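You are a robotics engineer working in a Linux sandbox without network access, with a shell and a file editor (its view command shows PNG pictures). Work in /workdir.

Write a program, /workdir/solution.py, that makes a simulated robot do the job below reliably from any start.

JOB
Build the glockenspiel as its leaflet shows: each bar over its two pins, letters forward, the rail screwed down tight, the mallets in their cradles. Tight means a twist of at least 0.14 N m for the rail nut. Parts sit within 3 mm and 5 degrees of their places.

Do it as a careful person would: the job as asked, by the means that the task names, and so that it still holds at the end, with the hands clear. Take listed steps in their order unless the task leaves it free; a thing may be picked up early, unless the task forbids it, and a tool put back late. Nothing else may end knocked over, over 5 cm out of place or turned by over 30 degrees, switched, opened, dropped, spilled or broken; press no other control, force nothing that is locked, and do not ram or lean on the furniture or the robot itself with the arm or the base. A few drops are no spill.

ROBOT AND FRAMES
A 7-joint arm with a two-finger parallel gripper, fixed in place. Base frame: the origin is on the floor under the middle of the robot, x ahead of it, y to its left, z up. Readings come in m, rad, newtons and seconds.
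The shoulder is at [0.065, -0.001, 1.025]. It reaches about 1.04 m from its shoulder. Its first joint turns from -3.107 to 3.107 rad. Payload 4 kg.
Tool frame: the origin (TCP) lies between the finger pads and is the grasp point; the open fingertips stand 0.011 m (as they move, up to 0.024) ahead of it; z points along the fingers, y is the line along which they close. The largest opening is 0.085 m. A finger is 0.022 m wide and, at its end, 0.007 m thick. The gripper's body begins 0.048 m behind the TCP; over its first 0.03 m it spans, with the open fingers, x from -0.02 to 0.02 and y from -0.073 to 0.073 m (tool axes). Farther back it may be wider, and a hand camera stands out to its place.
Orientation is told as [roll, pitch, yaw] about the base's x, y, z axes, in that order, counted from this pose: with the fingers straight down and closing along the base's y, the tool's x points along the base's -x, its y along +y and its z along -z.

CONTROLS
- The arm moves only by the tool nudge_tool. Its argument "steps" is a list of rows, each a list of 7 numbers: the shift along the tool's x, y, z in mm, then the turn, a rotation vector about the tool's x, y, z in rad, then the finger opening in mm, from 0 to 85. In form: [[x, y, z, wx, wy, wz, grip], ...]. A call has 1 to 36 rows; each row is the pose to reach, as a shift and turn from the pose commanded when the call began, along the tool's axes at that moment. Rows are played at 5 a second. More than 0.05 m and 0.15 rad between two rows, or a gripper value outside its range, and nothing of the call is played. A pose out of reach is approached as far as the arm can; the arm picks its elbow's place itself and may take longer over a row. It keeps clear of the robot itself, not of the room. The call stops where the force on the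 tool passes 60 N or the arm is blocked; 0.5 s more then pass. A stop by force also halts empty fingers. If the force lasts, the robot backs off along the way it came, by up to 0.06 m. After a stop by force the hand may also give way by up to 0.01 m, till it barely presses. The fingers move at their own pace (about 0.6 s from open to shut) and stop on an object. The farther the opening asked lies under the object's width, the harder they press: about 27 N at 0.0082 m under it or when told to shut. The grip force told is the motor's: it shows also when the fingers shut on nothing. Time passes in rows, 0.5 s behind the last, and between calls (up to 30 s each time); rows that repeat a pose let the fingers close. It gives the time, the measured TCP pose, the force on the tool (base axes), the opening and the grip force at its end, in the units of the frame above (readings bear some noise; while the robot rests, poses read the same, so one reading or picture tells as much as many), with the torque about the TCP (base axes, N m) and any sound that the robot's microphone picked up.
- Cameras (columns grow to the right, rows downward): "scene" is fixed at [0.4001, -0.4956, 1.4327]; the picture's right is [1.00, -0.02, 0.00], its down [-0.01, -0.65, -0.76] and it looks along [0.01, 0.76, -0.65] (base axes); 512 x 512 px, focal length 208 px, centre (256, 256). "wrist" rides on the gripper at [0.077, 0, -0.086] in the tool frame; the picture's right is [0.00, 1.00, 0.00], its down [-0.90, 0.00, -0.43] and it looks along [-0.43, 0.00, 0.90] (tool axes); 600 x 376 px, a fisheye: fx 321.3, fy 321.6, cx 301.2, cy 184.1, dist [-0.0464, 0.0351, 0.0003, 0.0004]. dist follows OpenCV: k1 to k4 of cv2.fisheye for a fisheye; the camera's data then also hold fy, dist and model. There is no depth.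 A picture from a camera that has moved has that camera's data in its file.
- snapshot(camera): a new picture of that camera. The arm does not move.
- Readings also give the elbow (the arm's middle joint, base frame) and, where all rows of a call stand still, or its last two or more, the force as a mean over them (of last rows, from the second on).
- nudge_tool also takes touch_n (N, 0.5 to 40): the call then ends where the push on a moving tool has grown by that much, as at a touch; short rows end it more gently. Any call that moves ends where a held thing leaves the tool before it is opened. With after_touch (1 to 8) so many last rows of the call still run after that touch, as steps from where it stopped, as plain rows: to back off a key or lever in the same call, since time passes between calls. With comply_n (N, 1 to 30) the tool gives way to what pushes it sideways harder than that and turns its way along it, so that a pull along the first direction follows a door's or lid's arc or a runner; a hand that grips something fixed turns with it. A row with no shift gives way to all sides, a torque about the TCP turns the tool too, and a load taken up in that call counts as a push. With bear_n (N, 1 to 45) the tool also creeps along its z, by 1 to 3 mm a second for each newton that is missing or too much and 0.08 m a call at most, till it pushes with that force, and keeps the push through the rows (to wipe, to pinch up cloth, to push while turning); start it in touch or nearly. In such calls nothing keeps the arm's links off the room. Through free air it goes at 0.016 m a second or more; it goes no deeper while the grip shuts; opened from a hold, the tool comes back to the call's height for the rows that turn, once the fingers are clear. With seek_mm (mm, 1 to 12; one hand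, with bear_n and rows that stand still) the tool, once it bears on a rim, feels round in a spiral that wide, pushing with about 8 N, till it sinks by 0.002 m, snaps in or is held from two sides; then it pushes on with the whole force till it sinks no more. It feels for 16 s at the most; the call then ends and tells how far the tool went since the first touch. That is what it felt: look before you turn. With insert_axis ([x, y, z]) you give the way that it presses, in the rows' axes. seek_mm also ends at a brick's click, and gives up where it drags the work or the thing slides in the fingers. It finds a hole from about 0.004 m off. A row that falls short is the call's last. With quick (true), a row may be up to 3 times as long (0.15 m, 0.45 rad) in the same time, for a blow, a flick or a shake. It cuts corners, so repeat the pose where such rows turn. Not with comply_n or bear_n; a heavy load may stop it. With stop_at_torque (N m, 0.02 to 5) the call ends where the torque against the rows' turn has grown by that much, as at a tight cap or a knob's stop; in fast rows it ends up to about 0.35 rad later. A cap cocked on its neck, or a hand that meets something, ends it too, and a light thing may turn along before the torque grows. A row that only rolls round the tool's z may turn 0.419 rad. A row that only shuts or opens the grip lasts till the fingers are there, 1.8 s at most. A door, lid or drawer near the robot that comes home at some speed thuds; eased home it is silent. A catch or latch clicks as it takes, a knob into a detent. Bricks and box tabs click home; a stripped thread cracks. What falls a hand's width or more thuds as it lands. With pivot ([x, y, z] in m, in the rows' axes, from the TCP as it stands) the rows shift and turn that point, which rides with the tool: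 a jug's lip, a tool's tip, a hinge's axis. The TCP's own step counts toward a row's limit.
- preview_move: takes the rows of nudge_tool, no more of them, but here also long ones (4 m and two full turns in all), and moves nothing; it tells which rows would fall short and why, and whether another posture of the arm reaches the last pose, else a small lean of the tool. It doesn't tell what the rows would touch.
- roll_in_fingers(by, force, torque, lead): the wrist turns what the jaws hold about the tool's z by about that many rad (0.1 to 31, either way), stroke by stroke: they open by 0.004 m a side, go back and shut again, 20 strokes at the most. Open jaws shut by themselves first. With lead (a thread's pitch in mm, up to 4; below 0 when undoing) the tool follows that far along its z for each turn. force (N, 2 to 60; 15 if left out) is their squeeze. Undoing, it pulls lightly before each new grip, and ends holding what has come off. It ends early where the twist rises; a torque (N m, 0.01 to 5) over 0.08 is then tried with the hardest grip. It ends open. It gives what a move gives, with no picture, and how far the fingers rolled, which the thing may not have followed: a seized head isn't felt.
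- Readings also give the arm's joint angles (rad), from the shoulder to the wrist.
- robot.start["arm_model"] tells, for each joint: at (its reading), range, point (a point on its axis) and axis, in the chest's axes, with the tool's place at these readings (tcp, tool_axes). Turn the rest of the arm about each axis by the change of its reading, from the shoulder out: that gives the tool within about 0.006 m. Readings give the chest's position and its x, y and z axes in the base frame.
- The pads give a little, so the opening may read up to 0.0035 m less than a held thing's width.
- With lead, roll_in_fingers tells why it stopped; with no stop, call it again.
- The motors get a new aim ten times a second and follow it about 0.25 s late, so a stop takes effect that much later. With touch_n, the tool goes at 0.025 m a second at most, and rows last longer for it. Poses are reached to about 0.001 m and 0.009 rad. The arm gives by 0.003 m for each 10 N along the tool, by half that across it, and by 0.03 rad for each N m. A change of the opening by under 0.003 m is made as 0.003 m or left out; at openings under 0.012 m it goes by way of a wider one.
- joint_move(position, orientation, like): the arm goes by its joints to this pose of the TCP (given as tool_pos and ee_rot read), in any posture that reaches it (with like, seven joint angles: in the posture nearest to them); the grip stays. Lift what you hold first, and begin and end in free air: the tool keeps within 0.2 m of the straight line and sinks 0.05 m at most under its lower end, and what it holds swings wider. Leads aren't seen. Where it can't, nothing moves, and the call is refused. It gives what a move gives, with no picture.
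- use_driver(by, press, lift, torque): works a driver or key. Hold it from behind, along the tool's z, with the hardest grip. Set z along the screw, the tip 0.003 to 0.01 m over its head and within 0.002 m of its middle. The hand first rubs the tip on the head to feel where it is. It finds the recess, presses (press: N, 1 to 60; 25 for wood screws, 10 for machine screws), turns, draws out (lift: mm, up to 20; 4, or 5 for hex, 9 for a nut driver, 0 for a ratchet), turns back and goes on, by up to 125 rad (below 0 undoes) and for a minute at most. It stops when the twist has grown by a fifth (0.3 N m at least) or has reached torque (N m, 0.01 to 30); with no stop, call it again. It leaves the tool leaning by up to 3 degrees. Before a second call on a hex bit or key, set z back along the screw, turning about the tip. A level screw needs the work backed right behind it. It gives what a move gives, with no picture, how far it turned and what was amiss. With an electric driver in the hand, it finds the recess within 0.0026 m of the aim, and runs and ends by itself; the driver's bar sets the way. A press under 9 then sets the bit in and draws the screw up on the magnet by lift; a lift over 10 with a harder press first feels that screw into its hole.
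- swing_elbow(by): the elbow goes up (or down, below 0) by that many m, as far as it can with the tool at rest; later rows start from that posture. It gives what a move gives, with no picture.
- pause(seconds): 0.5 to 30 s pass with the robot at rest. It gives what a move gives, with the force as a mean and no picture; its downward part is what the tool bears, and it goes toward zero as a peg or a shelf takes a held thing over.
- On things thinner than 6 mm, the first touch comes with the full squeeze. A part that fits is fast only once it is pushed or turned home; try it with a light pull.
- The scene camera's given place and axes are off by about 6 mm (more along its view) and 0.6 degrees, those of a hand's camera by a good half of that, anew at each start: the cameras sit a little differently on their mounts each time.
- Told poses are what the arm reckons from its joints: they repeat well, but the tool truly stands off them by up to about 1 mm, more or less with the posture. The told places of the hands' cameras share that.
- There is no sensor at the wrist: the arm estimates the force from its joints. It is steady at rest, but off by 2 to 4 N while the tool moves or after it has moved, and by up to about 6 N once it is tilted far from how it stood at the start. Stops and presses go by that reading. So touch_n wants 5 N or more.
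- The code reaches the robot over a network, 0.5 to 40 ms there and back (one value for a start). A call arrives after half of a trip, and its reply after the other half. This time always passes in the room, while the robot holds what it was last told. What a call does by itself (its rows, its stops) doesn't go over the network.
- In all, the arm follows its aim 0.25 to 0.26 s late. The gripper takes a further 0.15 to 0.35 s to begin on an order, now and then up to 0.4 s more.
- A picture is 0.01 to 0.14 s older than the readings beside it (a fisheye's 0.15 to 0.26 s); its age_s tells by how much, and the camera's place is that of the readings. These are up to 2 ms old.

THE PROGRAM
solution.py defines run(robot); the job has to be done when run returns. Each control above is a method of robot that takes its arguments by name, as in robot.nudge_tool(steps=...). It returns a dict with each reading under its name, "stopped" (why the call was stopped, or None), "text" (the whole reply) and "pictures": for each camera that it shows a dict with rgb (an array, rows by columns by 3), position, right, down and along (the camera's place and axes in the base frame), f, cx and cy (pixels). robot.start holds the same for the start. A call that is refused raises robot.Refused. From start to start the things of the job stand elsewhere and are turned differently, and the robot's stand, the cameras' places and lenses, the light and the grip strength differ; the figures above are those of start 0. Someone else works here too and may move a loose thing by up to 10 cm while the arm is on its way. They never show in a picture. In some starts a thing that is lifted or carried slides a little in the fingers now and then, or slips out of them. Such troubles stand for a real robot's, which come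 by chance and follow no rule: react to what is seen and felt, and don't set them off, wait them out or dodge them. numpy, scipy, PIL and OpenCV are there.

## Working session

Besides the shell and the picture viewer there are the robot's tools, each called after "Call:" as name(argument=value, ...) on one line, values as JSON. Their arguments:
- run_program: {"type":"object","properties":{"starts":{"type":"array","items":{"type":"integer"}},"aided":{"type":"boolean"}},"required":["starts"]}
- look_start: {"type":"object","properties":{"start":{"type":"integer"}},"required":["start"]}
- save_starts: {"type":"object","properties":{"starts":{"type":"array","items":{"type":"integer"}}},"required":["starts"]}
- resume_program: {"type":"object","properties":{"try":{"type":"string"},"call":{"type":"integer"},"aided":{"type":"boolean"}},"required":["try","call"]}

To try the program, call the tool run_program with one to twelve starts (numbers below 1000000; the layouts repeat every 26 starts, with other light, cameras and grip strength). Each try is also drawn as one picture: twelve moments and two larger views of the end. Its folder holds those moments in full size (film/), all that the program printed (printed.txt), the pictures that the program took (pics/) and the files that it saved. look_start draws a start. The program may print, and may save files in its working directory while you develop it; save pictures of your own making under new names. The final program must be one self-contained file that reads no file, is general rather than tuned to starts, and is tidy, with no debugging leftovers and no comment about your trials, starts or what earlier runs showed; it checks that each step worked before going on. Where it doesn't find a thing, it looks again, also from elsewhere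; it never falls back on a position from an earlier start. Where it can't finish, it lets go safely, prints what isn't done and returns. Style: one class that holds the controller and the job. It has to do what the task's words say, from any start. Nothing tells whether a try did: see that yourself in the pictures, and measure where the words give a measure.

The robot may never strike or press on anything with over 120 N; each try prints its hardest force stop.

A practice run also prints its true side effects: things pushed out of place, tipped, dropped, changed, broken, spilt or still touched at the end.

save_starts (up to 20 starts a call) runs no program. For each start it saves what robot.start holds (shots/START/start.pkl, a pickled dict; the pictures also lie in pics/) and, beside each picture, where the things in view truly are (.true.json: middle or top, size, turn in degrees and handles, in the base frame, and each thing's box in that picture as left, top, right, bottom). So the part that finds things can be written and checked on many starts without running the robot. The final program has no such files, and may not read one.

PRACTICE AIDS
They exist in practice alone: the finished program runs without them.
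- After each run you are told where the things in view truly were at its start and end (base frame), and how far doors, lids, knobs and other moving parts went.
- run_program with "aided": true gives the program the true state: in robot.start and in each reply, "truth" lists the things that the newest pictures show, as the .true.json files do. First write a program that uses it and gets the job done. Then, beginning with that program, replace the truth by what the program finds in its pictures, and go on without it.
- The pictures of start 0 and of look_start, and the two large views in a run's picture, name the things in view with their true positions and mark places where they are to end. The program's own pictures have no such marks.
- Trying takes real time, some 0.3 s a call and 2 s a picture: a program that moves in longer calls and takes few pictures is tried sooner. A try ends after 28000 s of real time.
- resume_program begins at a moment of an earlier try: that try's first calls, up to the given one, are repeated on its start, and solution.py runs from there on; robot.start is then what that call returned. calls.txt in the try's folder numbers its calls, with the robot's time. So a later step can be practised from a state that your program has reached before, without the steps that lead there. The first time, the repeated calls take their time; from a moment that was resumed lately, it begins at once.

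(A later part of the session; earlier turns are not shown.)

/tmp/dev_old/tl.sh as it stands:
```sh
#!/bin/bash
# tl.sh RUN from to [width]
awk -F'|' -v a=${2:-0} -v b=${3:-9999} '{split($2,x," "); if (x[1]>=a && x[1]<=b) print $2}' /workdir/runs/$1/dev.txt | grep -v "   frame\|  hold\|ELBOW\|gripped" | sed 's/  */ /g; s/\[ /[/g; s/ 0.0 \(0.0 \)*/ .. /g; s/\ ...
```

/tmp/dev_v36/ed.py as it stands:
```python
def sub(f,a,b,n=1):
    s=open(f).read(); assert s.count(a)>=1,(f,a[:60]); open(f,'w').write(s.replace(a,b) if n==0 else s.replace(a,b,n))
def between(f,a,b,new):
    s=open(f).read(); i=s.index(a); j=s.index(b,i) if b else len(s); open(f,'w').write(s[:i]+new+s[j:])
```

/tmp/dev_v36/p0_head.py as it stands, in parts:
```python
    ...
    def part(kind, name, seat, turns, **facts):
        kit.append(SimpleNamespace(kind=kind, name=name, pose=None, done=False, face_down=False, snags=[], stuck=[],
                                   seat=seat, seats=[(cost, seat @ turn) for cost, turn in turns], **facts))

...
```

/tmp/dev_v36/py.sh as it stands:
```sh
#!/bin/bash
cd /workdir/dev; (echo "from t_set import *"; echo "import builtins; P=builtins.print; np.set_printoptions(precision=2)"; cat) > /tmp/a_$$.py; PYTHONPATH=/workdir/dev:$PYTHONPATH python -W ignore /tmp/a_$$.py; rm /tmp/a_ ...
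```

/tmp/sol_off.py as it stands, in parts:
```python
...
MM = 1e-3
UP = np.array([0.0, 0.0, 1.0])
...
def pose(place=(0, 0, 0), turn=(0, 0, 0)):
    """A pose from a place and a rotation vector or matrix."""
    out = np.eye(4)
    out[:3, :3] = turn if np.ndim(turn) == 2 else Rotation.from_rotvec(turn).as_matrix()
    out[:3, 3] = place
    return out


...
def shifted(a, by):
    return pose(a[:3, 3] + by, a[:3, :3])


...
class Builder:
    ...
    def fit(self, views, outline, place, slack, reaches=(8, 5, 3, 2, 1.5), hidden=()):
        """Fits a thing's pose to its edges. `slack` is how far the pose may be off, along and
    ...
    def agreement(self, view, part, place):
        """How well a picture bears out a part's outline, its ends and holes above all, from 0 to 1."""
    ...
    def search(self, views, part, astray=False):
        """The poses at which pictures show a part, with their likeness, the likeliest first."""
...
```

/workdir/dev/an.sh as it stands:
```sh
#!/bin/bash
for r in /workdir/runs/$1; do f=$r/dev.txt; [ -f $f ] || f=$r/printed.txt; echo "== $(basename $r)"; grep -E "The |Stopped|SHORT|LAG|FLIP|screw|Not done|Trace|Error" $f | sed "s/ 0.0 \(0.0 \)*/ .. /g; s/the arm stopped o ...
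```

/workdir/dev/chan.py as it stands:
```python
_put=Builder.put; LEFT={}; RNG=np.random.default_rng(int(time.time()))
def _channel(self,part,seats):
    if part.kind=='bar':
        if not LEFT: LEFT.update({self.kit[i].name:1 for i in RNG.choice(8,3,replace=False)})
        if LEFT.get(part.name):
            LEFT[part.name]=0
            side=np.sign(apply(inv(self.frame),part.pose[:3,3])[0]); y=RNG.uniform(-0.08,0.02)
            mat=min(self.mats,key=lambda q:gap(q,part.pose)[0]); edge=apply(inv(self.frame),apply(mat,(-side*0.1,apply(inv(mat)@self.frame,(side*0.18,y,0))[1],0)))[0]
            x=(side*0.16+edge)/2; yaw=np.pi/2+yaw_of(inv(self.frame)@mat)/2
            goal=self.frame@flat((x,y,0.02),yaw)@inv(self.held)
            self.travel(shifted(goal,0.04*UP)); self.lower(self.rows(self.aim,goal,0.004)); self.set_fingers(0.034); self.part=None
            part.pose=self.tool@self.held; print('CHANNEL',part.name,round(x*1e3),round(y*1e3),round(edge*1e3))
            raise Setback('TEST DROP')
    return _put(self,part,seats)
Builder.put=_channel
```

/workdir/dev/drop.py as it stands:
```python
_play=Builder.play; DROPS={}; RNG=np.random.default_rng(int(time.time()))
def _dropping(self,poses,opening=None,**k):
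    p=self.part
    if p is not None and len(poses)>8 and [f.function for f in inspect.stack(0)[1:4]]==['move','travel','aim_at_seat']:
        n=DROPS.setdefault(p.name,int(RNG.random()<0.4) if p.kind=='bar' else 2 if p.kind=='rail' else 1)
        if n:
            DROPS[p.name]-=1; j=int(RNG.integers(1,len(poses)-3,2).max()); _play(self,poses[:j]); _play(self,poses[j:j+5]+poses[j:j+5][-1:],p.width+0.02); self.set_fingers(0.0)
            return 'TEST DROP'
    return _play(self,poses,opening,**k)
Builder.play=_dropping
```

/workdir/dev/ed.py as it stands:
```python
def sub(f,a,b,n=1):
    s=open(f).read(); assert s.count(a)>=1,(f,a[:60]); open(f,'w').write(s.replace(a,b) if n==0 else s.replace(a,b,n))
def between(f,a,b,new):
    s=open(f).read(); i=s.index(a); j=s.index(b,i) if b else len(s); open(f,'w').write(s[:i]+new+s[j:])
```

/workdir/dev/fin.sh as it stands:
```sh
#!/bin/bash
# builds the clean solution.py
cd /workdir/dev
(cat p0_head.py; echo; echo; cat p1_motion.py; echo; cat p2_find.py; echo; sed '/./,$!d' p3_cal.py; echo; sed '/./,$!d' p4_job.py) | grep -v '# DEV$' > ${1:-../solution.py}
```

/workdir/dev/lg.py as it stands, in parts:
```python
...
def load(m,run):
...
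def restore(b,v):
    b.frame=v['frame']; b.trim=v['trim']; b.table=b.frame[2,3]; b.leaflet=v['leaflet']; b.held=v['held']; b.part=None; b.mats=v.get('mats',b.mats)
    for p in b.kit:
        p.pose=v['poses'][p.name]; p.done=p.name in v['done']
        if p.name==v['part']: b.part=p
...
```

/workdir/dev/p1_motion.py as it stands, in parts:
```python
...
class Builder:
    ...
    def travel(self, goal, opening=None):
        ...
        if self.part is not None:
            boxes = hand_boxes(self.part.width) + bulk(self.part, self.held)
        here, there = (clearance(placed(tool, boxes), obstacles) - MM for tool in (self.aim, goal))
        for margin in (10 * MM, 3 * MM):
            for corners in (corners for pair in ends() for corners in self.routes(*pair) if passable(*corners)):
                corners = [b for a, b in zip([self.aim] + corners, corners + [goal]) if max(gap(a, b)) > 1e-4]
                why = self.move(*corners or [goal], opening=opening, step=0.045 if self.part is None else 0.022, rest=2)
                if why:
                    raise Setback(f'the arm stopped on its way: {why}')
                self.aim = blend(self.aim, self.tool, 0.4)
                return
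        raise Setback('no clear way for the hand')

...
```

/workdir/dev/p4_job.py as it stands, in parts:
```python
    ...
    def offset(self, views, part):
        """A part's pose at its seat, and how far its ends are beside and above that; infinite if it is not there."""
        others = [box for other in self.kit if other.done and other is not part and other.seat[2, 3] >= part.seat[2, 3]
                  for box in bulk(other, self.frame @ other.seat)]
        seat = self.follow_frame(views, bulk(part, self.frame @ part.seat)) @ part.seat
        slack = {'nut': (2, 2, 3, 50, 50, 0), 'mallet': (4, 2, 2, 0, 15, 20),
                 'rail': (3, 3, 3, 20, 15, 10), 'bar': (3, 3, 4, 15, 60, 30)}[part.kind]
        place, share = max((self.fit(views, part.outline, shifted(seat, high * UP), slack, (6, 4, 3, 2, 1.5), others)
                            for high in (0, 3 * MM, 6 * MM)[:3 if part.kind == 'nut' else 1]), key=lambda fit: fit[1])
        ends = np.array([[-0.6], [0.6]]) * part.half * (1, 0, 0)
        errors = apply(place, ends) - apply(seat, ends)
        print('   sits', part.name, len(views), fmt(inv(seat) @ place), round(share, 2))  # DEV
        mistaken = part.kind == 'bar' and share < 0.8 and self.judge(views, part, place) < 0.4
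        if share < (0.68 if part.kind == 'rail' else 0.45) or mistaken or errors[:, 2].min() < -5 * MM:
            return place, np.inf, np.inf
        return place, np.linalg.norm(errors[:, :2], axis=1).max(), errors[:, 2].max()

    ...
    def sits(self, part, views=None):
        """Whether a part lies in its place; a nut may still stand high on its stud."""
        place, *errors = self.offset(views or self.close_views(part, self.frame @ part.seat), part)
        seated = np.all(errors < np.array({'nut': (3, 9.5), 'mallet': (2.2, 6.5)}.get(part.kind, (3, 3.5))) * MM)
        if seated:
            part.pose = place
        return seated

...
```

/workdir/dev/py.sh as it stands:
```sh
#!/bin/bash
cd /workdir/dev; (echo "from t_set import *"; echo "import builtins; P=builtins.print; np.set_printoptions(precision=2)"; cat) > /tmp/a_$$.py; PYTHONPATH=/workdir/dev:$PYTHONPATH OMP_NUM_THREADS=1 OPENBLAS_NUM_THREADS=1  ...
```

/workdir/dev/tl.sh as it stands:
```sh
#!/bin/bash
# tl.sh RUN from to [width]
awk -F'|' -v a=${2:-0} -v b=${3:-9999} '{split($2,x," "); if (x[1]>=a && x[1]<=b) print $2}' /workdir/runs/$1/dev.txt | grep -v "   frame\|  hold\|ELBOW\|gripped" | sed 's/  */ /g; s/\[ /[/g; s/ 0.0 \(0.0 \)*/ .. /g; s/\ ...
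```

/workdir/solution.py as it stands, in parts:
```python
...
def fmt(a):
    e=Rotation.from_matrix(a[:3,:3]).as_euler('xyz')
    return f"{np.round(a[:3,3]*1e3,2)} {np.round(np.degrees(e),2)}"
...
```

```bash
cd /workdir/dev; for r in ../runs/070_*; do echo "== $r"; grep -E "CHANNEL|The |slides|lay_down" $r/dev.txt | grep -v "TEST DROP" | sed 's/np.float64//g; s/the arm stopped on its way: //; s/; the commanded.*//; s/  */ /g' | cut -d'|' -f2 | cut -c1-110; done
```

```text
== ../runs/070_start70
21 CHANNEL orange bar 174 -15 187
24 slides [(1.3, False, [-9.0, -80.0]), (1.5, False, [3.0, 91.0]), (1.7, False, [10.0, 90.0]), (2.0, True, [-9
24 The orange bar: there was no room for the fingers.
31 slides [(0.6, False, [-5.0, -41.0]), (0.6, False, [-1.0, -41.0]), (0.8, False, [2.0, -41.0]), (1.5, True, [
31 The orange bar: there was no room for the fingers.
38 slides [(0.4, False, [-3.0, -31.0]), (0.5, False, [-1.0, -31.0]), (0.9, False, [2.0, -31.0]), (1.3, True, [
42 yellow bar seen lay_down [204.31 -69.15 17.5 ] [-0. -0. 84.47] 1.0 tool [204.06 -69.17 71.33] [179.83 0. 84
42 The orange bar: there was no room for the fingers.
47 orange bar seen lay_down [167.02 -56.86 10.02] [34.77 0.71 88.63] 1.0 tool [ 165.99 -119.94 59.03] [179.89 
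47 The orange bar: the fingers did not close on it.
57 orange bar seen lay_down [311.84 6.57 7.5 ] [-0. 0. 5.37] 1.0 tool [326.4 7.79 63.23] [180. -17.3 5.22] 0.0
75 CHANNEL green bar -177 -66 -194
78 slides []
82 rail seen lay_down [ -17.81 -158.67 4. ] [ -0. -0. -179.62] 0.96 tool [ 60.7 -157.99 57.63] [-179.83 -0.11 
82 The green bar: there was no room for the fingers.
86 slides [(0.7, False, [-1.0, -51.0]), (0.7, False, [-4.0, -41.0]), (0.9, False, [3.0, -51.0]), (1.5, True, [
86 The green bar: there was no room for the fingers.
107 CHANNEL pink bar -177 -54 -193
110 slides [(0.9, False, [-2.0, -71.0]), (1.0, False, [3.0, -71.0]), (1.4, False, [-8.0, -71.0]), (1.7, True, 
110 The pink bar: there was no room for the fingers.
166 The glockenspiel is built.
== ../runs/070_start71
21 CHANNEL orange bar 171 -46 182
37 CHANNEL teal bar 171 -12 182
41 The teal bar: it is not where it was.
45 slides [(1.4, False, [6.0, 81.0]), (1.4, False, [-0.0, 81.0]), (1.5, True, [22.0, -22.0]), (1.5, True, [31.
45 The teal bar: there was no room for the fingers.
52 The teal bar: it cannot be seated the way it is held.
56 slides [(0.3, False, [-0.0, 21.0]), (0.6, False, [2.0, 21.0])]
56 The teal bar: there was no room for the fingers.
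61 teal bar seen lay_down [170.98 76.18 7.92] [29.44 -0.12 90.03] 0.71 tool [170.66 124.2 60.83] [179.89 -25.8
61 The teal bar: the fingers did not close on it.
71 teal bar seen lay_down [304.62 -37.88 7.5 ] [ 0. 0. 14.67] 0.98 tool [317.23 -33.79 61.23] [179.89 0. 15. ]
93 CHANNEL pink bar -184 -25 -208
96 slides [(0.7, False, [8.0, -71.0]), (1.3, False, [5.0, -131.0]), (1.8, True, [8.0, -71.0]), (2.3, True, [5.
96 The pink bar: there was no room for the fingers.
152 The glockenspiel is built.
== ../runs/070_start72
17 CHANNEL red bar -185 7 -211
20 slides [(0.3, False, [-4.0, 31.0]), (0.4, False, [-3.0, 41.0]), (0.6, False, [1.0, 51.0]), (1.3, True, [-4.
20 The red bar: there was no room for the fingers.
37 CHANNEL green bar -184 -7 -208
40 slides [(0.5, False, [-7.0, 50.0]), (0.7, False, [-4.0, 71.0]), (0.8, False, [1.0, 71.0]), (1.5, True, [-7.
40 The green bar: there was no room for the fingers.
53 CHANNEL blue bar -181 -49 -203
56 slides [(1.1, False, [-15.0, 110.0]), (1.3, False, [-7.0, 121.0]), (1.3, False, [2.0, 121.0]), (2.2, True, 
56 The blue bar: there was no room for the fingers.
120 The glockenspiel is built.
== ../runs/070_start78
17 CHANNEL red bar -180 -57 -200
20 slides [(0.9, False, [0.0, -91.0]), (1.0, False, [-7.0, -91.0]), (1.9, True, [0.0, -91.0]), (2.1, True, [-7
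20 The red bar: there was no room for the fingers.
33 CHANNEL yellow bar 176 9 193
36 slides [(2.7, True, [8.0, -161.0])]
36 The yellow bar: there was no room for the fingers.
41 The yellow bar: the fingers met something on their way down.
66 The pink bar: stopped in row 7: the held thing left the tool
124 The glockenspiel is built.
== ../runs/070_start86
29 CHANNEL green bar -183 -6 -206
32 slides [(0.7, False, [-7.0, 71.0]), (1.7, False, [11.0, -120.0]), (2.2, True, [-7.0, 71.0]), (2.4, True, [1
32 The green bar: there was no room for the fingers.
41 CHANNEL teal bar 174 -31 187
44 slides [(1.1, False, [3.0, -61.0]), (1.9, True, [3.0, -61.0])]
44 The teal bar: there was no room for the fingers.
48 slides [(1.3, False, [1.0, -61.0]), (1.5, False, [6.0, -61.0]), (1.7, True, [1.0, -61.0]), (1.7, True, [6.0
48 The teal bar: there was no room for the fingers.
65 CHANNEL pink bar -182 -35 -203
68 slides [(1.1, False, [-4.0, 111.0]), (1.1, False, [13.0, -110.0]), (2.3, True, [13.0, -110.0]), (2.5, True,
68 The pink bar: there was no room for the fingers.
73 The pink bar: the fingers did not close on it.
77 slides []
81 front mallet seen lay_down [-310.18 50.41 19. ] [-0. 0. 4.06] 0.86 tool [-269.55 50.76 69. ] [-171.52 -0.11
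81 The pink bar: there was no room for the fingers.
86 The pink bar: the fingers did not close on it.
90 slides [(1.6, True, [-14.0, -16.0]), (1.6, True, [-21.0, -2.0])]
90 The pink bar: there was no room for the fingers.
148 The glockenspiel is built.
== ../runs/070_start91
21 CHANNEL orange bar 182 -46 203
24 slides [(1.2, True, [4.0, -21.0]), (1.2, True, [2.0, -21.0]), (1.2, True, [0.0, -21.0])]
24 The orange bar: there was no room for the fingers.
41 CHANNEL teal bar 178 -12 197
44 slides [(1.0, False, [2.0, 91.0]), (1.2, True, [21.0, 1.0]), (1.3, True, [23.0, -21.0]), (1.6, True, [4.0, 
44 The teal bar: there was no room for the fingers.
49 The teal bar: the fingers did not close on it.
66 CHANNEL pink bar -181 -25 -202
69 slides [(1.0, False, [10.0, -90.0]), (1.7, False, [5.0, -161.0]), (2.3, True, [10.0, -90.0]), (2.6, True, [
69 The pink bar: there was no room for the fingers.
125 The glockenspiel is built.
```

```bash
cd /workdir/dev; mkdir -p old/v67; cp p?_*.py old/v67/; ./mk.sh p4_job.py dbg.py drop.py
```

```text
(no output)
```

Call:
run_program(starts=[42,47,51,55,61,66])

```text
start 42: the program ran to its end; ended at 1896 s after 1144 calls; force stops 0; side effects: none; picture: runs/071_start42/film.png
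truly, at the start (base frame, m): glockenspiel frame middle [0.644, 0.369, 0.756], turned -44.0 degrees; tone bar middle [0.39, 0.521, 0.742], turned -46.0 degrees; tone bar middle [0.855, 0.016, 0.742], turned -43.0 degrees; tone bar middle [0.741, 0.123, 0.742], turned -43.0 degrees; tone bar middle [0.318, 0.596, 0.742], turned -46.0 degrees; tone bar middle [0.779, 0.087, 0.742], turned -43.0 degrees; tone bar middle [0.426, 0.483, 0.742], turned -46.0 degrees; tone bar middle [0.817, 0.052, 0.742], turned -43.0 degrees; tone bar middle [0.354, 0.558, 0.742], turned -46.0 degrees; keeper rail middle [0.527, 0.206, 0.729], turned -48.0 degrees; mallet middle [0.505, 0.662, 0.744], turned -46.0 degrees; mallet middle [0.924, 0.198, 0.744], turned -43.0 degrees; rail nut middle [0.492, 0.558, 0.736], turned -129.0 degrees; rail nut middle [0.558, 0.254, 0.731], turned 65.0 degrees
truly, at the end (base frame, m): glockenspiel frame middle [0.643, 0.369, 0.756], turned -44.0 degrees; tone bar middle [0.583, 0.464, 0.759], turned -44.0 degrees; tone bar middle [0.606, 0.443, 0.759], turned -44.0 degrees; tone bar middle [0.63, 0.424, 0.759], turned -44.0 degrees; tone bar middle [0.653, 0.403, 0.759], turned -44.0 degrees; tone bar middle [0.677, 0.383, 0.759], turned -44.0 degrees; tone bar middle [0.7, 0.363, 0.759], turned -44.0 degrees; tone bar middle [0.724, 0.342, 0.759], turned -44.0 degrees; tone bar middle [0.747, 0.321, 0.759], turned -44.0 degrees; keeper rail middle [0.689, 0.418, 0.772], turned -44.0 degrees; mallet middle [0.583, 0.301, 0.751], turned -44.0 degrees; mallet middle [0.6, 0.32, 0.751], turned -44.0 degrees; rail nut middle [0.585, 0.519, 0.782], turned 49.0 degrees; rail nut middle [0.795, 0.316, 0.782], turned -18.0 degrees; parts rest middle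 [0.839, 0.113, 0.738], turned -43.0 degrees; glockenspiel leaflet middle [0.854, 0.5, 0.858], turned -46.0 degrees
truly, parts that move: c six piano key turns from 0 (shut) to 3 (open) degrees: -0 at the start, -0 to -0 on the way, -0 at the end
left []

start 47: the program ran to its end; ended at 2206 s after 1290 calls; force stops 0; side effects: none; picture: runs/071_start47/film.png
truly, at the start (base frame, m): glockenspiel frame middle [0.563, 0.285, 0.756], turned -42.0 degrees; tone bar middle [0.306, 0.444, 0.742], turned -44.0 degrees; tone bar middle [0.833, -0.012, 0.742], turned -46.0 degrees; tone bar middle [0.725, 0.099, 0.742], turned -46.0 degrees; tone bar middle [0.232, 0.517, 0.742], turned -44.0 degrees; tone bar middle [0.761, 0.062, 0.742], turned -46.0 degrees; tone bar middle [0.344, 0.408, 0.742], turned -44.0 degrees; tone bar middle [0.797, 0.025, 0.742], turned -46.0 degrees; tone bar middle [0.269, 0.481, 0.742], turned -44.0 degrees; keeper rail middle [0.473, 0.147, 0.729], turned -44.0 degrees; mallet middle [0.416, 0.589, 0.744], turned -44.0 degrees; mallet middle [0.911, 0.167, 0.744], turned -46.0 degrees; rail nut middle [0.436, 0.436, 0.731], turned -13.0 degrees; rail nut middle [0.794, 0.261, 0.731], turned -153.0 degrees
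truly, at the end (base frame, m): glockenspiel frame middle [0.562, 0.285, 0.756], turned -42.0 degrees; tone bar middle [0.501, 0.378, 0.759], turned -43.0 degrees; tone bar middle [0.524, 0.358, 0.759], turned -42.0 degrees; tone bar middle [0.549, 0.34, 0.759], turned -42.0 degrees; tone bar middle [0.573, 0.32, 0.759], turned -42.0 degrees; tone bar middle [0.597, 0.3, 0.759], turned -42.0 degrees; tone bar middle [0.621, 0.28, 0.759], turned -42.0 degrees; tone bar middle [0.645, 0.26, 0.759], turned -43.0 degrees; tone bar middle [0.669, 0.241, 0.759], turned -42.0 degrees; keeper rail middle [0.608, 0.335, 0.772], turned -42.0 degrees; mallet middle [0.509, 0.21, 0.751], turned -43.0 degrees; mallet middle [0.52, 0.234, 0.751], turned -42.0 degrees; rail nut middle [0.5, 0.434, 0.782], turned -176.0 degrees; rail nut middle [0.716, 0.237, 0.782], turned -120.0 degrees; parts rest middle [0.329, 0.506, 0.738], turned -44.0 degrees; glockenspiel leaflet middle [0.749, 0.483, 0.858], turned -45.0 degrees
truly, parts that move: c six piano key turns from 0 (shut) to 3 (open) degrees: -0 at the start, -0 to -0 on the way, -0 at the end; a sharp five piano key turns from 0 (shut) to 3 (open) degrees: -0 at the start, -0 to -0 on the way, -0 at the end; b five piano key turns from 0 (shut) to 3 (open) degrees: -0 at the start, -0 to -0 on the way, -0 at the end; g sharp five piano key turns from 0 (shut) to 3 (open) degrees: -0 at the start, -0 to -0 on the way, -0 at the end
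left []

start 51: the program ran to its end; ended at 1550 s after 965 calls; force stops 0; side effects: none; picture: runs/071_start51/film.png
truly, at the start (base frame, m): glockenspiel frame middle [0.561, 0.363, 0.756], turned -47.0 degrees; tone bar middle [0.281, 0.48, 0.742], turned -48.0 degrees; tone bar middle [0.79, 0.035, 0.742], turned -34.0 degrees; tone bar middle [0.661, 0.122, 0.742], turned -34.0 degrees; tone bar middle [0.211, 0.558, 0.742], turned -48.0 degrees; tone bar middle [0.704, 0.093, 0.742], turned -34.0 degrees; tone bar middle [0.316, 0.442, 0.742], turned -48.0 degrees; tone bar middle [0.747, 0.064, 0.742], turned -34.0 degrees; tone bar middle [0.246, 0.519, 0.742], turned -48.0 degrees; keeper rail middle [0.434, 0.268, 0.729], turned -38.0 degrees; mallet middle [0.4, 0.618, 0.744], turned -48.0 degrees; mallet middle [0.829, 0.226, 0.744], turned -34.0 degrees; rail nut middle [0.312, 0.615, 0.736], turned 21.0 degrees; rail nut middle [0.89, 0.294, 0.731], turned 89.0 degrees; parts rest middle [0.308, 0.54, 0.738], turned -48.0 degrees; glockenspiel leaflet middle [0.753, 0.533, 0.858], turned -45.0 degrees
truly, at the end (base frame, m): glockenspiel frame middle [0.56, 0.363, 0.756], turned -47.0 degrees; tone bar middle [0.506, 0.461, 0.759], turned -47.0 degrees; tone bar middle [0.528, 0.439, 0.759], turned -47.0 degrees; tone bar middle [0.551, 0.418, 0.759], turned -47.0 degrees; tone bar middle [0.573, 0.396, 0.759], turned -47.0 degrees; tone bar middle [0.596, 0.375, 0.759], turned -47.0 degrees; tone bar middle [0.617, 0.354, 0.759], turned -47.0 degrees; tone bar middle [0.64, 0.332, 0.759], turned -47.0 degrees; tone bar middle [0.662, 0.31, 0.759], turned -47.0 degrees; keeper rail middle [0.61, 0.408,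 0.772], turned -47.0 degrees; mallet middle [0.475, 0.391, 0.743], turned -37.0 degrees; mallet middle [0.515, 0.315, 0.751], turned -47.0 degrees; rail nut middle [0.51, 0.516, 0.782], turned -75.0 degrees; rail nut middle [0.709, 0.302, 0.782], turned 108.0 degrees; parts rest middle [0.308, 0.54, 0.738], turned -48.0 degrees; glockenspiel leaflet middle [0.753, 0.533, 0.858], turned -45.0 degrees
truly, parts that move: c six piano key turns from 0 (shut) to 3 (open) degrees: -0 at the start, -0 to -0 on the way, -0 at the end; a sharp five piano key turns from 0 (shut) to 3 (open) degrees: -0 at the start, -0 to -0 on the way, -0 at the end; g sharp five piano key turns from 0 (shut) to 3 (open) degrees: -0 at the start, -0 to -0 on the way, -0 at the end; b five piano key turns from 0 (shut) to 3 (open) degrees: -0 at the start, -0 to -0 on the way, -0 at the end
left ['front mallet']

start 55: the program ran to its end; ended at 1820 s after 1121 calls; force stops 0; side effects: none; picture: runs/071_start55/film.png
truly, at the start (base frame, m): glockenspiel frame middle [0.598, 0.407, 0.756], turned -50.0 degrees; tone bar middle [0.354, 0.538, 0.742], turned -44.0 degrees; tone bar middle [0.788, 0.057, 0.742], turned -42.0 degrees; tone bar middle [0.672, 0.161, 0.742], turned -42.0 degrees; tone bar middle [0.28, 0.611, 0.742], turned -44.0 degrees; tone bar middle [0.711, 0.126, 0.742], turned -42.0 degrees; tone bar middle [0.391, 0.502, 0.742], turned -44.0 degrees; tone bar middle [0.75, 0.091, 0.742], turned -42.0 degrees; tone bar middle [0.317, 0.574, 0.742], turned -44.0 degrees; keeper rail middle [0.479, 0.284, 0.729], turned -45.0 degrees; mallet middle [0.464, 0.683, 0.744], turned -44.0 degrees; mallet middle [0.854, 0.241, 0.744],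 turned -42.0 degrees; rail nut middle [0.366, 0.667, 0.736], turned 82.0 degrees; parts rest middle [0.377, 0.599, 0.738], turned -44.0 degrees
truly, at the end (base frame, m): glockenspiel frame middle [0.598, 0.407, 0.756], turned -51.0 degrees; tone bar middle [0.55, 0.507, 0.759], turned -51.0 degrees; tone bar middle [0.57, 0.485, 0.759], turned -51.0 degrees; tone bar middle [0.592, 0.463, 0.759], turned -51.0 degrees; tone bar middle [0.612, 0.439, 0.759], turned -51.0 degrees; tone bar middle [0.633, 0.417, 0.759], turned -51.0 degrees; tone bar middle [0.654, 0.394, 0.759], turned -51.0 degrees; tone bar middle [0.675, 0.371, 0.759], turned -51.0 degrees; tone bar middle [0.695, 0.347, 0.759], turned -51.0 degrees; keeper rail middle [0.65, 0.449, 0.772], turned -51.0 degrees; mallet middle [0.529, 0.346, 0.751], turned -51.0 degrees; mallet middle [0.549, 0.363, 0.751], turned -51.0 degrees; rail nut middle [0.558, 0.563, 0.782], turned -13.0 degrees; rail nut middle [0.742, 0.336, 0.782], turned -85.0 degrees; parts rest middle [0.378, 0.6, 0.738], turned -44.0 degrees; glockenspiel leaflet middle [0.791, 0.565, 0.858], turned -46.0 degrees
truly, parts that move: c six piano key turns from 0 (shut) to 3 (open) degrees: -0 at the start, -0 to -0 on the way, -0 at the end; a sharp five piano key turns from 0 (shut) to 3 (open) degrees: -0 at the start, -0 to -0 on the way, -0 at the end; g sharp five piano key turns from 0 (shut) to 3 (open) degrees: -0 at the start, -0 to -0 on the way, -0 at the end
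left []

start 61: the program ran to its end; ended at 785 s after 445 calls; force stops 0; side effects: none; picture: runs/071_start61/film.png
truly, at the start (base frame, m): glockenspiel frame middle [0.612, 0.251, 0.756], turned -45.0 degrees; tone bar middle [0.334, 0.39, 0.742], turned -48.0 degrees; tone bar middle [0.785, -0.091, 0.742], turned -48.0 degrees; tone bar middle [0.681, 0.025, 0.742], turned -48.0 degrees; tone bar middle [0.264, 0.467, 0.742], turned -48.0 degrees; tone bar middle [0.716, -0.014, 0.742], turned -48.0 degrees; tone bar middle [0.369, 0.352, 0.742], turned -48.0 degrees; tone bar middle [0.751, -0.053, 0.742], turned -48.0 degrees; tone bar middle [0.299, 0.429, 0.742], turned -48.0 degrees; keeper rail middle [0.484, 0.145, 0.729], turned -43.0 degrees; mallet middle [0.452, 0.528, 0.744], turned -48.0 degrees; mallet middle [0.871, 0.084, 0.744], turned -48.0 degrees; rail nut middle [0.453, 0.126, 0.731], turned 131.0 degrees; rail nut middle [0.845, 0.054, 0.736], turned -66.0 degrees; parts rest middle [0.361, 0.45, 0.738], turned -48.0 degrees
truly, at the end (base frame, m): glockenspiel frame middle [0.612, 0.251, 0.756], turned -45.0 degrees; tone bar middle [0.555, 0.347, 0.759], turned -46.0 degrees; tone bar middle [0.578, 0.326, 0.759], turned -46.0 degrees; tone bar middle [0.602, 0.306, 0.759], turned -45.0 degrees; tone bar middle [0.623, 0.284, 0.759], turned -45.0 degrees; tone bar middle [0.647, 0.264, 0.759], turned -46.0 degrees; tone bar middle [0.67, 0.243, 0.759], turned -46.0 degrees; tone bar middle [0.694, 0.222, 0.759], turned -45.0 degrees; tone bar middle [0.715, 0.2, 0.759], turned -46.0 degrees; keeper rail middle [0.66, 0.299, 0.772], turned -46.0 degrees; mallet middle [0.452, 0.528, 0.744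], turned -48.0 degrees; mallet middle [0.871, 0.084, 0.744], turned -48.0 degrees; rail nut middle [0.543, 0.26, 0.747], turned 140.0 degrees; rail nut middle [0.845, 0.054, 0.736], turned -66.0 degrees; patch lead middle [0.924, -0.153, 0.728]; patch lead middle [0.984, -0.093, 0.728]
truly, parts that move: c six piano key turns from 0 (shut) to 3 (open) degrees: -0 at the start, -0 to -0 on the way, -0 at the end
left ['left nut', 'right nut', 'rear mallet', 'front mallet']

start 66: the program ran to its end; ended at 2099 s after 1238 calls; force stops 0; side effects: none; picture: runs/071_start66/film.png
truly, at the start (base frame, m): glockenspiel frame middle [0.482, 0.36, 0.756], turned -46.0 degrees; tone bar middle [0.25, 0.497, 0.742], turned -43.0 degrees; tone bar middle [0.711, 0.039, 0.742], turned -42.0 degrees; tone bar middle [0.595, 0.143, 0.742], turned -42.0 degrees; tone bar middle [0.173, 0.567, 0.742], turned -43.0 degrees; tone bar middle [0.634, 0.108, 0.742], turned -42.0 degrees; tone bar middle [0.288, 0.461, 0.742], turned -43.0 degrees; tone bar middle [0.673, 0.074, 0.742], turned -42.0 degrees; tone bar middle [0.212, 0.532, 0.742], turned -43.0 degrees; keeper rail middle [0.387, 0.248, 0.729], turned -41.0 degrees; mallet middle [0.356, 0.644, 0.744], turned -43.0 degrees; mallet middle [0.776, 0.223, 0.744], turned -42.0 degrees; rail nut middle [0.369, 0.525, 0.736], turned 1.0 degrees; rail nut middle [0.497, 0.076, 0.731], turned -43.0 degrees; parts rest middle [0.693, 0.136, 0.738], turned -42.0 degrees; patch lead middle [0.757, -0.108, 0.728]
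truly, at the end (base frame, m): glockenspiel frame middle [0.481, 0.36, 0.756], turned -46.0 degrees; tone bar middle [0.425, 0.457, 0.759], turned -46.0 degrees; tone bar middle [0.448, 0.436, 0.759], turned -47.0 degrees; tone bar middle [0.471, 0.415, 0.759], turned -45.0 degrees; tone bar middle [0.493, 0.393, 0.759], turned -45.0 degrees; tone bar middle [0.517, 0.372, 0.759], turned -46.0 degrees; tone bar middle [0.539, 0.351, 0.759], turned -46.0 degrees; tone bar middle [0.562, 0.33, 0.759], turned -46.0 degrees; tone bar middle [0.583, 0.307, 0.759], turned -46.0 degrees; keeper rail middle [0.53, 0.406, 0.772], turned -46.0 degrees; mallet middle [0.436, 0.312, 0.751], turned -46.0 degrees; mallet middle [0.418, 0.294, 0.751], turned -46.0 degrees; rail nut middle [0.429, 0.512, 0.782], turned -11.0 degrees; rail nut middle [0.631, 0.301, 0.782], turned -149.0 degrees; parts rest middle [0.271, 0.559, 0.738], turned -43.0 degrees; parts rest middle [0.694, 0.137, 0.738], turned -42.0 degrees
truly, parts that move: c six piano key turns from 0 (shut) to 3 (open) degrees: -0 at the start, -0 to -0 on the way, -0 at the end; b five piano key turns from 0 (shut) to 3 (open) degrees: -0 at the start, -0 to -0 on the way, -0 at the end
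left []
```

```bash
cd /workdir/dev; ./tl.sh 071_start47 0 9999 | tail -22; echo; ./tl.sh 071_start51 0 9999 | tail -32 | uniq | cut -c1-120; echo; ./tl.sh 071_start61 0 9999 | tail -14
```

```text
245 laid t 1705 tool [-301 31 33] [179 17 102] F [2.2, 0.9, 0.1] T [-0.34, 0.48, 0.15] w 0.0203 37 []
249 right nut examined [-299 22 11 ] [0. 0. -77] [0.97] 
250 right nut seen put [-299 22 11 ] [0. 0. -77] 1.0 tool [-299 22 63] [179 -0.11 87] 0.035
252 sink -0.8 [-0.09 0.07 6.19] [-0.27 0.07 -0.26] 
255 sits right nut 3 [0.26 -0.04 5.67] [0.65 -1.39 -0.01] 0.79
255 screw 2.2 7.4 .. 0.0S 0.0S 0.0S 0.0S
258 sits right nut 3 [-0.2 -0.2 -0.11] [-0.76 1.04 0 ] 0.85
259 rear mallet seen put [334 149 19 ] [0 0 -3.11] 0.92 tool [371 135 68] [-144 -11 -11 ] 0.02
259 The rear mallet: TEST DROP.
262 rear mallet examined [-1.87 -66 25] [0. -0.21 0.42] [0.87] 
265 sits rear mallet 3 [-2.26 -0.49 0.46] [0 -0.11 0.27] 0.87
266 rear mallet seen put [-2.28 -65 25] [0 -0.21 0.27] 0.89 tool [37 -65 76] [180 -0.23 0.44] 0.02
268 sink 1.2 [0.11 0.21 2.34] [-0.01 0.21 -0.17] 
271 sits rear mallet 3 [0.06 -0.8 0.23] [0 0.08 -0.02] 0.87
272 front mallet seen put [-317 125 19 ] [0 0 -1.95] 0.9 tool [-277 125 69] [180 -0.11 -1.9 ] 0.02
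272 The front mallet: TEST DROP.
275 front mallet examined [10 -92 15 ] [0 0. -0.26] [0.47 0.47 0.47] 
281 front mallet examined [8.2 -91 27] [0. 0.89 -0.35] [0.68 0.79 0.69] 
284 sits front mallet 3 [-0.65 0.73 -0.47] [0 0.42 -0.16] 0.49
287 sits rear mallet 3 [0.16 -0.67 1.67] [0 0.89 -0.09] 0.87
287 sits front mallet 3 [-1.96 0.81 0. ] [0 0.21 -0.16] 0.5
287 The glockenspiel is built.

110 right nut examined [275 192 6. ] [0. 0 45] [0.97] 
111 right nut seen put [275 192 6. ] [0. 0 45] 1.0 tool [274 183 60] [179 -40 83] 0.035
111 The right nut: TEST DROP.
114 right nut examined [196 116 10] [-19 13 44] [0. 0.96 0.96] 
117 right nut examined [196 116 11] [-20 12 44] [0.97] 
118 right nut seen put [196 116 10] [-20 12 44] 1.0 tool [194 117 66] [173 -16 91] 0.035
120 sink -0.5 [-0.35 -0.69 6.43] [-0.04 0.35 0.14] 
123 sits right nut 3 [0.46 -0.12 5.2 ] [0.83 -0.33 0 ] 0.81
123 screw 1.8 7.2 .. 0.4 0.0S 0.0S 0.0S
126 sits right nut 3 [0.2 -0.15 -0.53] [-0.78 -0.18 0. ] 0.87
127 rear mallet seen put [279 105 19 ] [0 0. 13] 0.93 tool [319 105 69] [-153 -13 7.21] 0.02
127 The rear mallet: TEST DROP.
130 rear mallet examined [46 -42 15 ] [0. 0 3.59] [0.05 0.82 0.83] 
133 rear mallet examined [42 -42 18] [0. -1.58 3.44] [0.9] 
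134 rear mallet seen put [42 -42 18] [0. -1.58 3.35] 0.92 tool [97 -39 70] [179 -1.78 3.43] 0.015
136 sink -0.2 [0.15 0.77 1.23] [0.18 0.43 -0.14] 
139 sits rear mallet 3 [0.34 -0.82 -3.07] [0 -1.77 0.28] 0.72
139 The rear mallet: it does not sit in its place.
143 sits rear mallet 3 [0.46 -0.27 0.35] [0. 0.05 0. ] 0.84
144 front mallet seen put [-300 55 19 ] [0 0. -0.68] 0.78 tool [-259 55 68] [-179 -0.11 -0.76] 0.02
144 The front mallet: TEST DROP.
147 front mallet examined [7.88 -97 32] [0. -15 4.46] [0.06] 
153 front mallet examined [1.85 -65 25] [0 0.35 -0.16] [0.42 0.86] 
156 front mallet examined [-79 -43 15 ] [0. 0 9.67] [0.42] 
169 front mallet examined [-81 -44 15 ] [0. 0. 9.55] [0.34] 
172 front mallet examined [-80 -44 15 ] [0. 0 9.59] [0.41] 
185 front mallet examined [0.26 -65 26] [0. 0.6 -0.21] [0.3 0.86] 
188 front mallet examined [-80 -44 15 ] [0 0. 9.7] [0.4] 
201 front mallet examined [0.24 -65 27] [0. 1.12 -0.25] [0.89] 
204 front mallet examined [-82 -43 18] [0 -1.45 10] [0.32] 
204 Stopped: the front mallet is not to be seen.
204 Not done: front mallet.

95 left nut examined [-223 -243 11 ] [0. 0 95] [0.26 0.27 0.27 0.42 0.43] EDGE
101 left nut examined [38 -161 6. ] [0. 0. 45] [0.96] 
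102 left nut seen put [38 -161 6. ] [0. 0. 45] 1.0 tool [38 -161 57] [179 0.11 60] 0.035
102 The left nut: TEST DROP.
105 left nut examined [84 87 6.18] [-2.77 -1.04 45] [0. 0.14 0.14] 
111 left nut examined [91 69 8.3 ] [-1.18 -5.8 45] [0.26 0.39 0.39] 
114 left nut examined [92 6.34 45] [1.49 -0.64 45] [0.23 0.24 0.24] 
127 left nut examined [129 -266 11 ] [0 0. 79] [0.07 0. 0. 0.37 0.4 ] EDGE
130 left nut examined [-451 -162 7.7 ] [1.49 0.24 -179] [0. 0.45 0.33] EDGE
143 left nut examined [37 50 50] [-0.79 1.63 45] [0.24 0. 0.33] 
146 left nut examined [-54 -43 23 ] [0 0 95] [0.24 0. 0. ] EDGE
159 left nut examined [427 -1.71 24] [-1.69 5.49 44 ] [0. 0.2 0.2] 
159 Stopped: the left nut is not to be seen.
159 Not done: left nut, right nut, rear mallet, front mallet.
```

```bash
cd /workdir/dev; python lg.py 071_start61 0.8 3 144 145 146 103 104 105; grep -h "sits.*mallet" ../runs/0[4-7]*/dev.txt | awk '{print $NF}' | sort -n | awk '{a[NR]=$1} END{for(i=1;i<=30;i++) printf "%s ",a[i]; print "n",NR, a[int(NR/10)],a[int(NR/2)]}'
```

```text
0.08 0.09 0.1 0.1 0.1 0.1 0.11 0.11 0.11 0.11 0.11 0.11 0.11 0.12 0.12 0.12 0.13 0.13 0.14 0.15 0.15 0.16 0.3 0.31 0.34 0.35 0.37 0.38 0.39 0.41 n 298 0.39 0.76
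```

View /workdir/v/a.png

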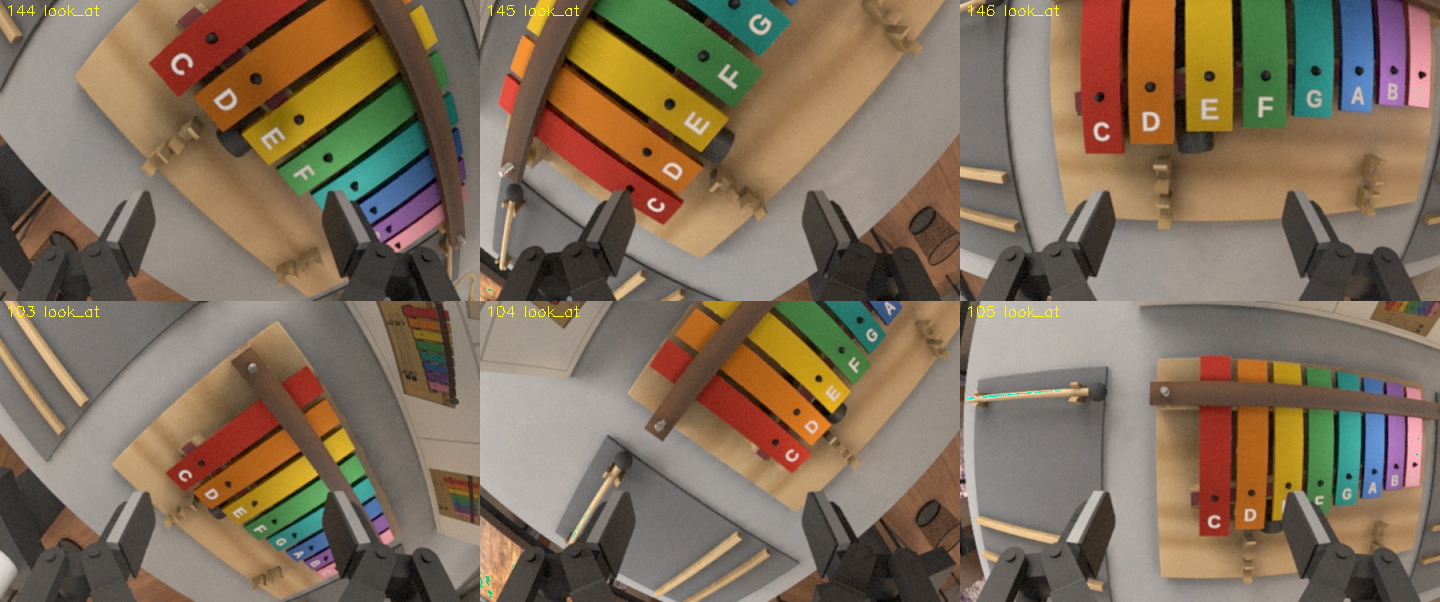

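```bash
cd /workdir/dev; python - <<'E'
from ed import *
sub('p4_job.py',"""        place, share = max((self.fit(views, part.outline, shifted(seat, high * UP), slack, (6, 4, 3, 2, 1.5), others)
                            for high in (0, 3 * MM, 6 * MM)[:3 if part.kind == 'nut' else 1]), key=lambda fit: fit[1])
""","""        starts = {'nut': [(0, 0, 3), (0, 0, 6)], 'mallet': [(x, 0, 0) for x in (-12, -6, 6, 12)]}.get(part.kind, [])
        place, share = max((self.fit(views, part.outline, seat @ pose(start), slack, (6, 4, 3, 2, 1.5), others)
                            for start in np.array([(0, 0, 0), *starts]) * MM), key=lambda fit: fit[1])
""")
E
cat > t_msit.txt <<'E'
import re
half=int(os.environ['H']); n=0; out=[]
m.print=lambda *a:out.append(a)
for run in [os.path.basename(r) for r in sorted(glob.glob('/workdir/runs/0[4-7]*')) if os.path.exists(r+'/log.pkl')]:
    n+=1
    if n%2!=half: continue
    try: b,L=load(m,run)
    except Exception: continue
    for l in open(f'/workdir/runs/{run}/dev.txt'):
        if not re.search('sits .*mallet 3',l): continue
        i=int(l.split('|')[1].split()[0]); name=re.search('sits (.*mallet)',l)[1]; x=np.array(re.findall(r'-?\d+\.?\d*',l.split('mallet 3')[1]),float)
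        V=L[i-2:i+1]; restore(b,V[-1]); p=[q for q in b.kit if q.name==name][0]
        ok=b.sits(p,V); new=np.array(re.findall(r'-?\d+\.?\d*',[o for o in out if 'sits' in o[0]][-1][3]),float); sh=[o for o in out if 'sits' in o[0]][-1][4]
        P(run,i,name[:4],'old',x[0],x[-1],'new',new[0],sh,ok,'DIFF' if abs(new[0]-x[0])>1.5 else '', round(b.agreement(V[2],p,b.frame@p.seat),2))
E
(H=0 ./py.sh < t_msit.txt > /tmp/m0 & sleep 4; H=1 ./py.sh < t_msit.txt > /tmp/m1; wait); cat /tmp/m0 /tmp/m1 | wc -l; cat /tmp/m0 /tmp/m1 | awk '$10=="True"' | wc -l; cat /tmp/m0 /tmp/m1 | grep DIFF | awk '$9>0.4'; echo; cat /tmp/m0 /tmp/m1 | awk '$10=="True" && $9<0.62'
```

```text
298
259
052_start64 129 fron old 2.3 0.35 new 0.61 0.65 True DIFF 0.73
052_start64 138 fron old 2.07 0.45 new 0.33 0.62 True DIFF 0.74
052_start64 144 fron old 1.52 0.44 new -0.18 0.62 True DIFF 0.85
062_start74 114 fron old 0.37 0.44 new 4.11 0.5 False DIFF 0.81
063_start87 96 fron old 0.04 0.46 new -13.29 0.48 False DIFF 0.9
050_start40 199 rear old 0.72 0.73 new 12.51 0.85 False DIFF 0.46
050_start40 262 rear old -0.26 0.8 new 11.02 0.82 False DIFF 0.41
052_start62 122 rear old 2.1 0.38 new -0.55 0.86 True DIFF 0.75
058_start7 219 fron old -0.42 0.56 new 5.48 0.62 False DIFF 0.64
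063_start90 115 fron old -0.14 0.57 new 3.76 0.6 False DIFF 0.92
063_start90 118 fron old -0.39 0.53 new 2.43 0.54 False DIFF 0.92
071_start47 284 fron old -0.65 0.49 new 7.81 0.51 False DIFF 0.24
071_start47 287 fron old -1.96 0.5 new 8.07 0.6 False DIFF 0.21

050_start45 226 rear old 1.01 0.47 new 1.11 0.58 True  0.8
050_start45 236 fron old -0.79 0.41 new -1.18 0.53 True  0.43
050_start45 245 fron old 0.72 0.45 new 0.65 0.58 True  0.75
052_start59 100 fron old 0.05 0.59 new 0.08 0.61 True  0.79
052_start64 148 fron old -0.31 0.58 new -0.35 0.61 True  0.83
062_start74 123 fron old 0.06 0.54 new 0.09 0.56 True  0.94
063_start89 125 fron old 0.1 0.6 new 0.1 0.6 True  0.84
051_start56 129 fron old -0.42 0.7 new -0.39 0.59 True  0.75
051_start56 132 fron old -0.14 0.7 new -0.29 0.58 True  0.72
052_start62 115 fron old 0.58 0.43 new 0.59 0.51 True  0.74
052_start62 119 fron old -0.08 0.48 new -0.08 0.51 True  0.62
052_start62 122 fron old 0.52 0.49 new 0.57 0.53 True  0.72
052_start62 128 fron old 0.59 0.52 new 0.82 0.57 True  0.55
052_start62 134 fron old -0.17 0.45 new 0.12 0.56 True  0.52
058_start7 222 fron old -0.69 0.5 new -0.67 0.51 True  0.77
063_start86 94 fron old 0.62 0.6 new 0.59 0.61 True  0.37
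063_start88 93 fron old 0.72 0.58 new 0.71 0.58 True  0.88
063_start88 96 fron old 0.33 0.55 new 0.31 0.56 True  0.78
071_start66 272 fron old 0.82 0.56 new 0.81 0.56 True  0.88
```

```bash
cd /workdir/dev; python - <<'E'
from ed import *
sub('p4_job.py',"""        place, share = max((self.fit(views, part.outline, seat @ pose(start), slack, (6, 4, 3, 2, 1.5), others)
                            for start in np.array([(0, 0, 0), *starts]) * MM), key=lambda fit: fit[1])
""","""        fits = [self.fit(views, part.outline, seat @ pose(start), slack, (6, 4, 3, 2, 1.5), others)
                for start in np.array([(0, 0, 0), *starts]) * MM]
        heads = views if part.kind == 'mallet' else []  # only its head tells how far along a mallet lies
        place, share = max(fits, key=lambda fit: fit[1] + sum(self.agreement(view, part, fit[0]) for view in heads))
""")
E
(H=0 ./py.sh < t_msit.txt > /tmp/m0 & sleep 4; H=1 ./py.sh < t_msit.txt > /tmp/m1; wait); cat /tmp/m0 /tmp/m1 | wc -l; cat /tmp/m0 /tmp/m1 | awk '$10=="True"' | wc -l; cat /tmp/m0 /tmp/m1 | grep DIFF | awk '$9>0.4'; echo; cat /tmp/m0 /tmp/m1 | awk '$10=="False" && $6>0.45 && $5<2 && $5>-2' | grep -v DIFF; echo;  cat /tmp/m0 /tmp/m1 | awk '$10=="True" && $NF<0.5'
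```

```text
298
260
052_start64 129 fron old 2.3 0.35 new 0.61 0.65 True DIFF 0.73
052_start64 138 fron old 2.07 0.45 new 0.33 0.62 True DIFF 0.74
052_start64 144 fron old 1.52 0.44 new -0.18 0.62 True DIFF 0.85
050_start40 199 rear old 0.72 0.73 new 12.51 0.85 False DIFF 0.46
050_start40 262 rear old -0.26 0.8 new 11.02 0.82 False DIFF 0.41
052_start62 122 rear old 2.1 0.38 new -0.55 0.86 True DIFF 0.75
058_start7 219 fron old -0.42 0.56 new 5.48 0.62 False DIFF 0.64
063_start90 115 fron old -0.14 0.57 new 3.76 0.6 False DIFF 0.92
063_start90 118 fron old -0.39 0.53 new 2.43 0.54 False DIFF 0.92
071_start47 284 fron old -0.65 0.49 new 7.81 0.51 False DIFF 0.24
071_start47 287 fron old -1.96 0.5 new 8.15 0.59 False DIFF 0.21
071_start66 275 fron old 0.11 0.62 new 3.2 0.59 False DIFF 0.89

071_start66 268 fron old 0.75 0.69 new 0.76 0.68 False  0.78

041_start19 124 rear old 1.22 0.73 new 1.26 0.73 True  0.38
050_start45 236 fron old -0.79 0.41 new -1.18 0.53 True  0.43
058_start3 287 fron old -1.25 0.75 new -1.26 0.75 True  0.37
063_start86 94 fron old 0.62 0.6 new 0.71 0.53 True  0.37
```

```bash
cd /workdir/dev; python - <<'E'
from ed import *
sub('p4_job.py',"""        place, share = max(fits, key=lambda fit: fit[1] + sum(self.agreement(view, part, fit[0]) for view in heads))
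""","""        place, share = max(fits, key=lambda fit: fit[1] + sum(
            self.agreement(view, part, fit[0]) + 0.1 * (fit is fits[0]) for view in heads))
""")
E
(H=0 ./py.sh < t_msit.txt > /tmp/m0 & sleep 4; H=1 ./py.sh < t_msit.txt > /tmp/m1; wait); cat /tmp/m0 /tmp/m1 | awk '$10=="True"' | wc -l; cat /tmp/m0 /tmp/m1 | grep DIFF | awk '$9>0.4'; echo; cat /tmp/m0 /tmp/m1 | awk '$10=="False" && $6>0.45 && $5<2 && $5>-2' | grep -v DIFF
```

```text
262
052_start64 129 fron old 2.3 0.35 new 0.61 0.65 True DIFF 0.73
052_start64 138 fron old 2.07 0.45 new 0.33 0.62 True DIFF 0.74
052_start64 144 fron old 1.52 0.44 new -0.18 0.62 True DIFF 0.85
050_start40 199 rear old 0.72 0.73 new 12.51 0.85 False DIFF 0.46
050_start40 262 rear old -0.26 0.8 new 11.02 0.82 False DIFF 0.41
052_start62 122 rear old 2.1 0.38 new -0.55 0.86 True DIFF 0.75
058_start7 219 fron old -0.42 0.56 new 5.48 0.62 False DIFF 0.64
071_start47 284 fron old -0.65 0.49 new 7.81 0.51 False DIFF 0.24
071_start47 287 fron old -1.96 0.5 new 8.15 0.59 False DIFF 0.21

071_start51 139 rear old 0.34 0.72 new 0.33 0.71 False  0.89
071_start66 268 fron old 0.75 0.69 new 0.76 0.68 False  0.78
```

```bash
cd /workdir/dev; cp p?_*.py old/v67/; ./fin.sh; cp ../solution.py old/v67_solution.py; wc -l ../solution.py; awk 'length>120' ../solution.py; grep -c "DEV\|fmt(" ../solution.py
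```

```text
1818 ../solution.py
0
```

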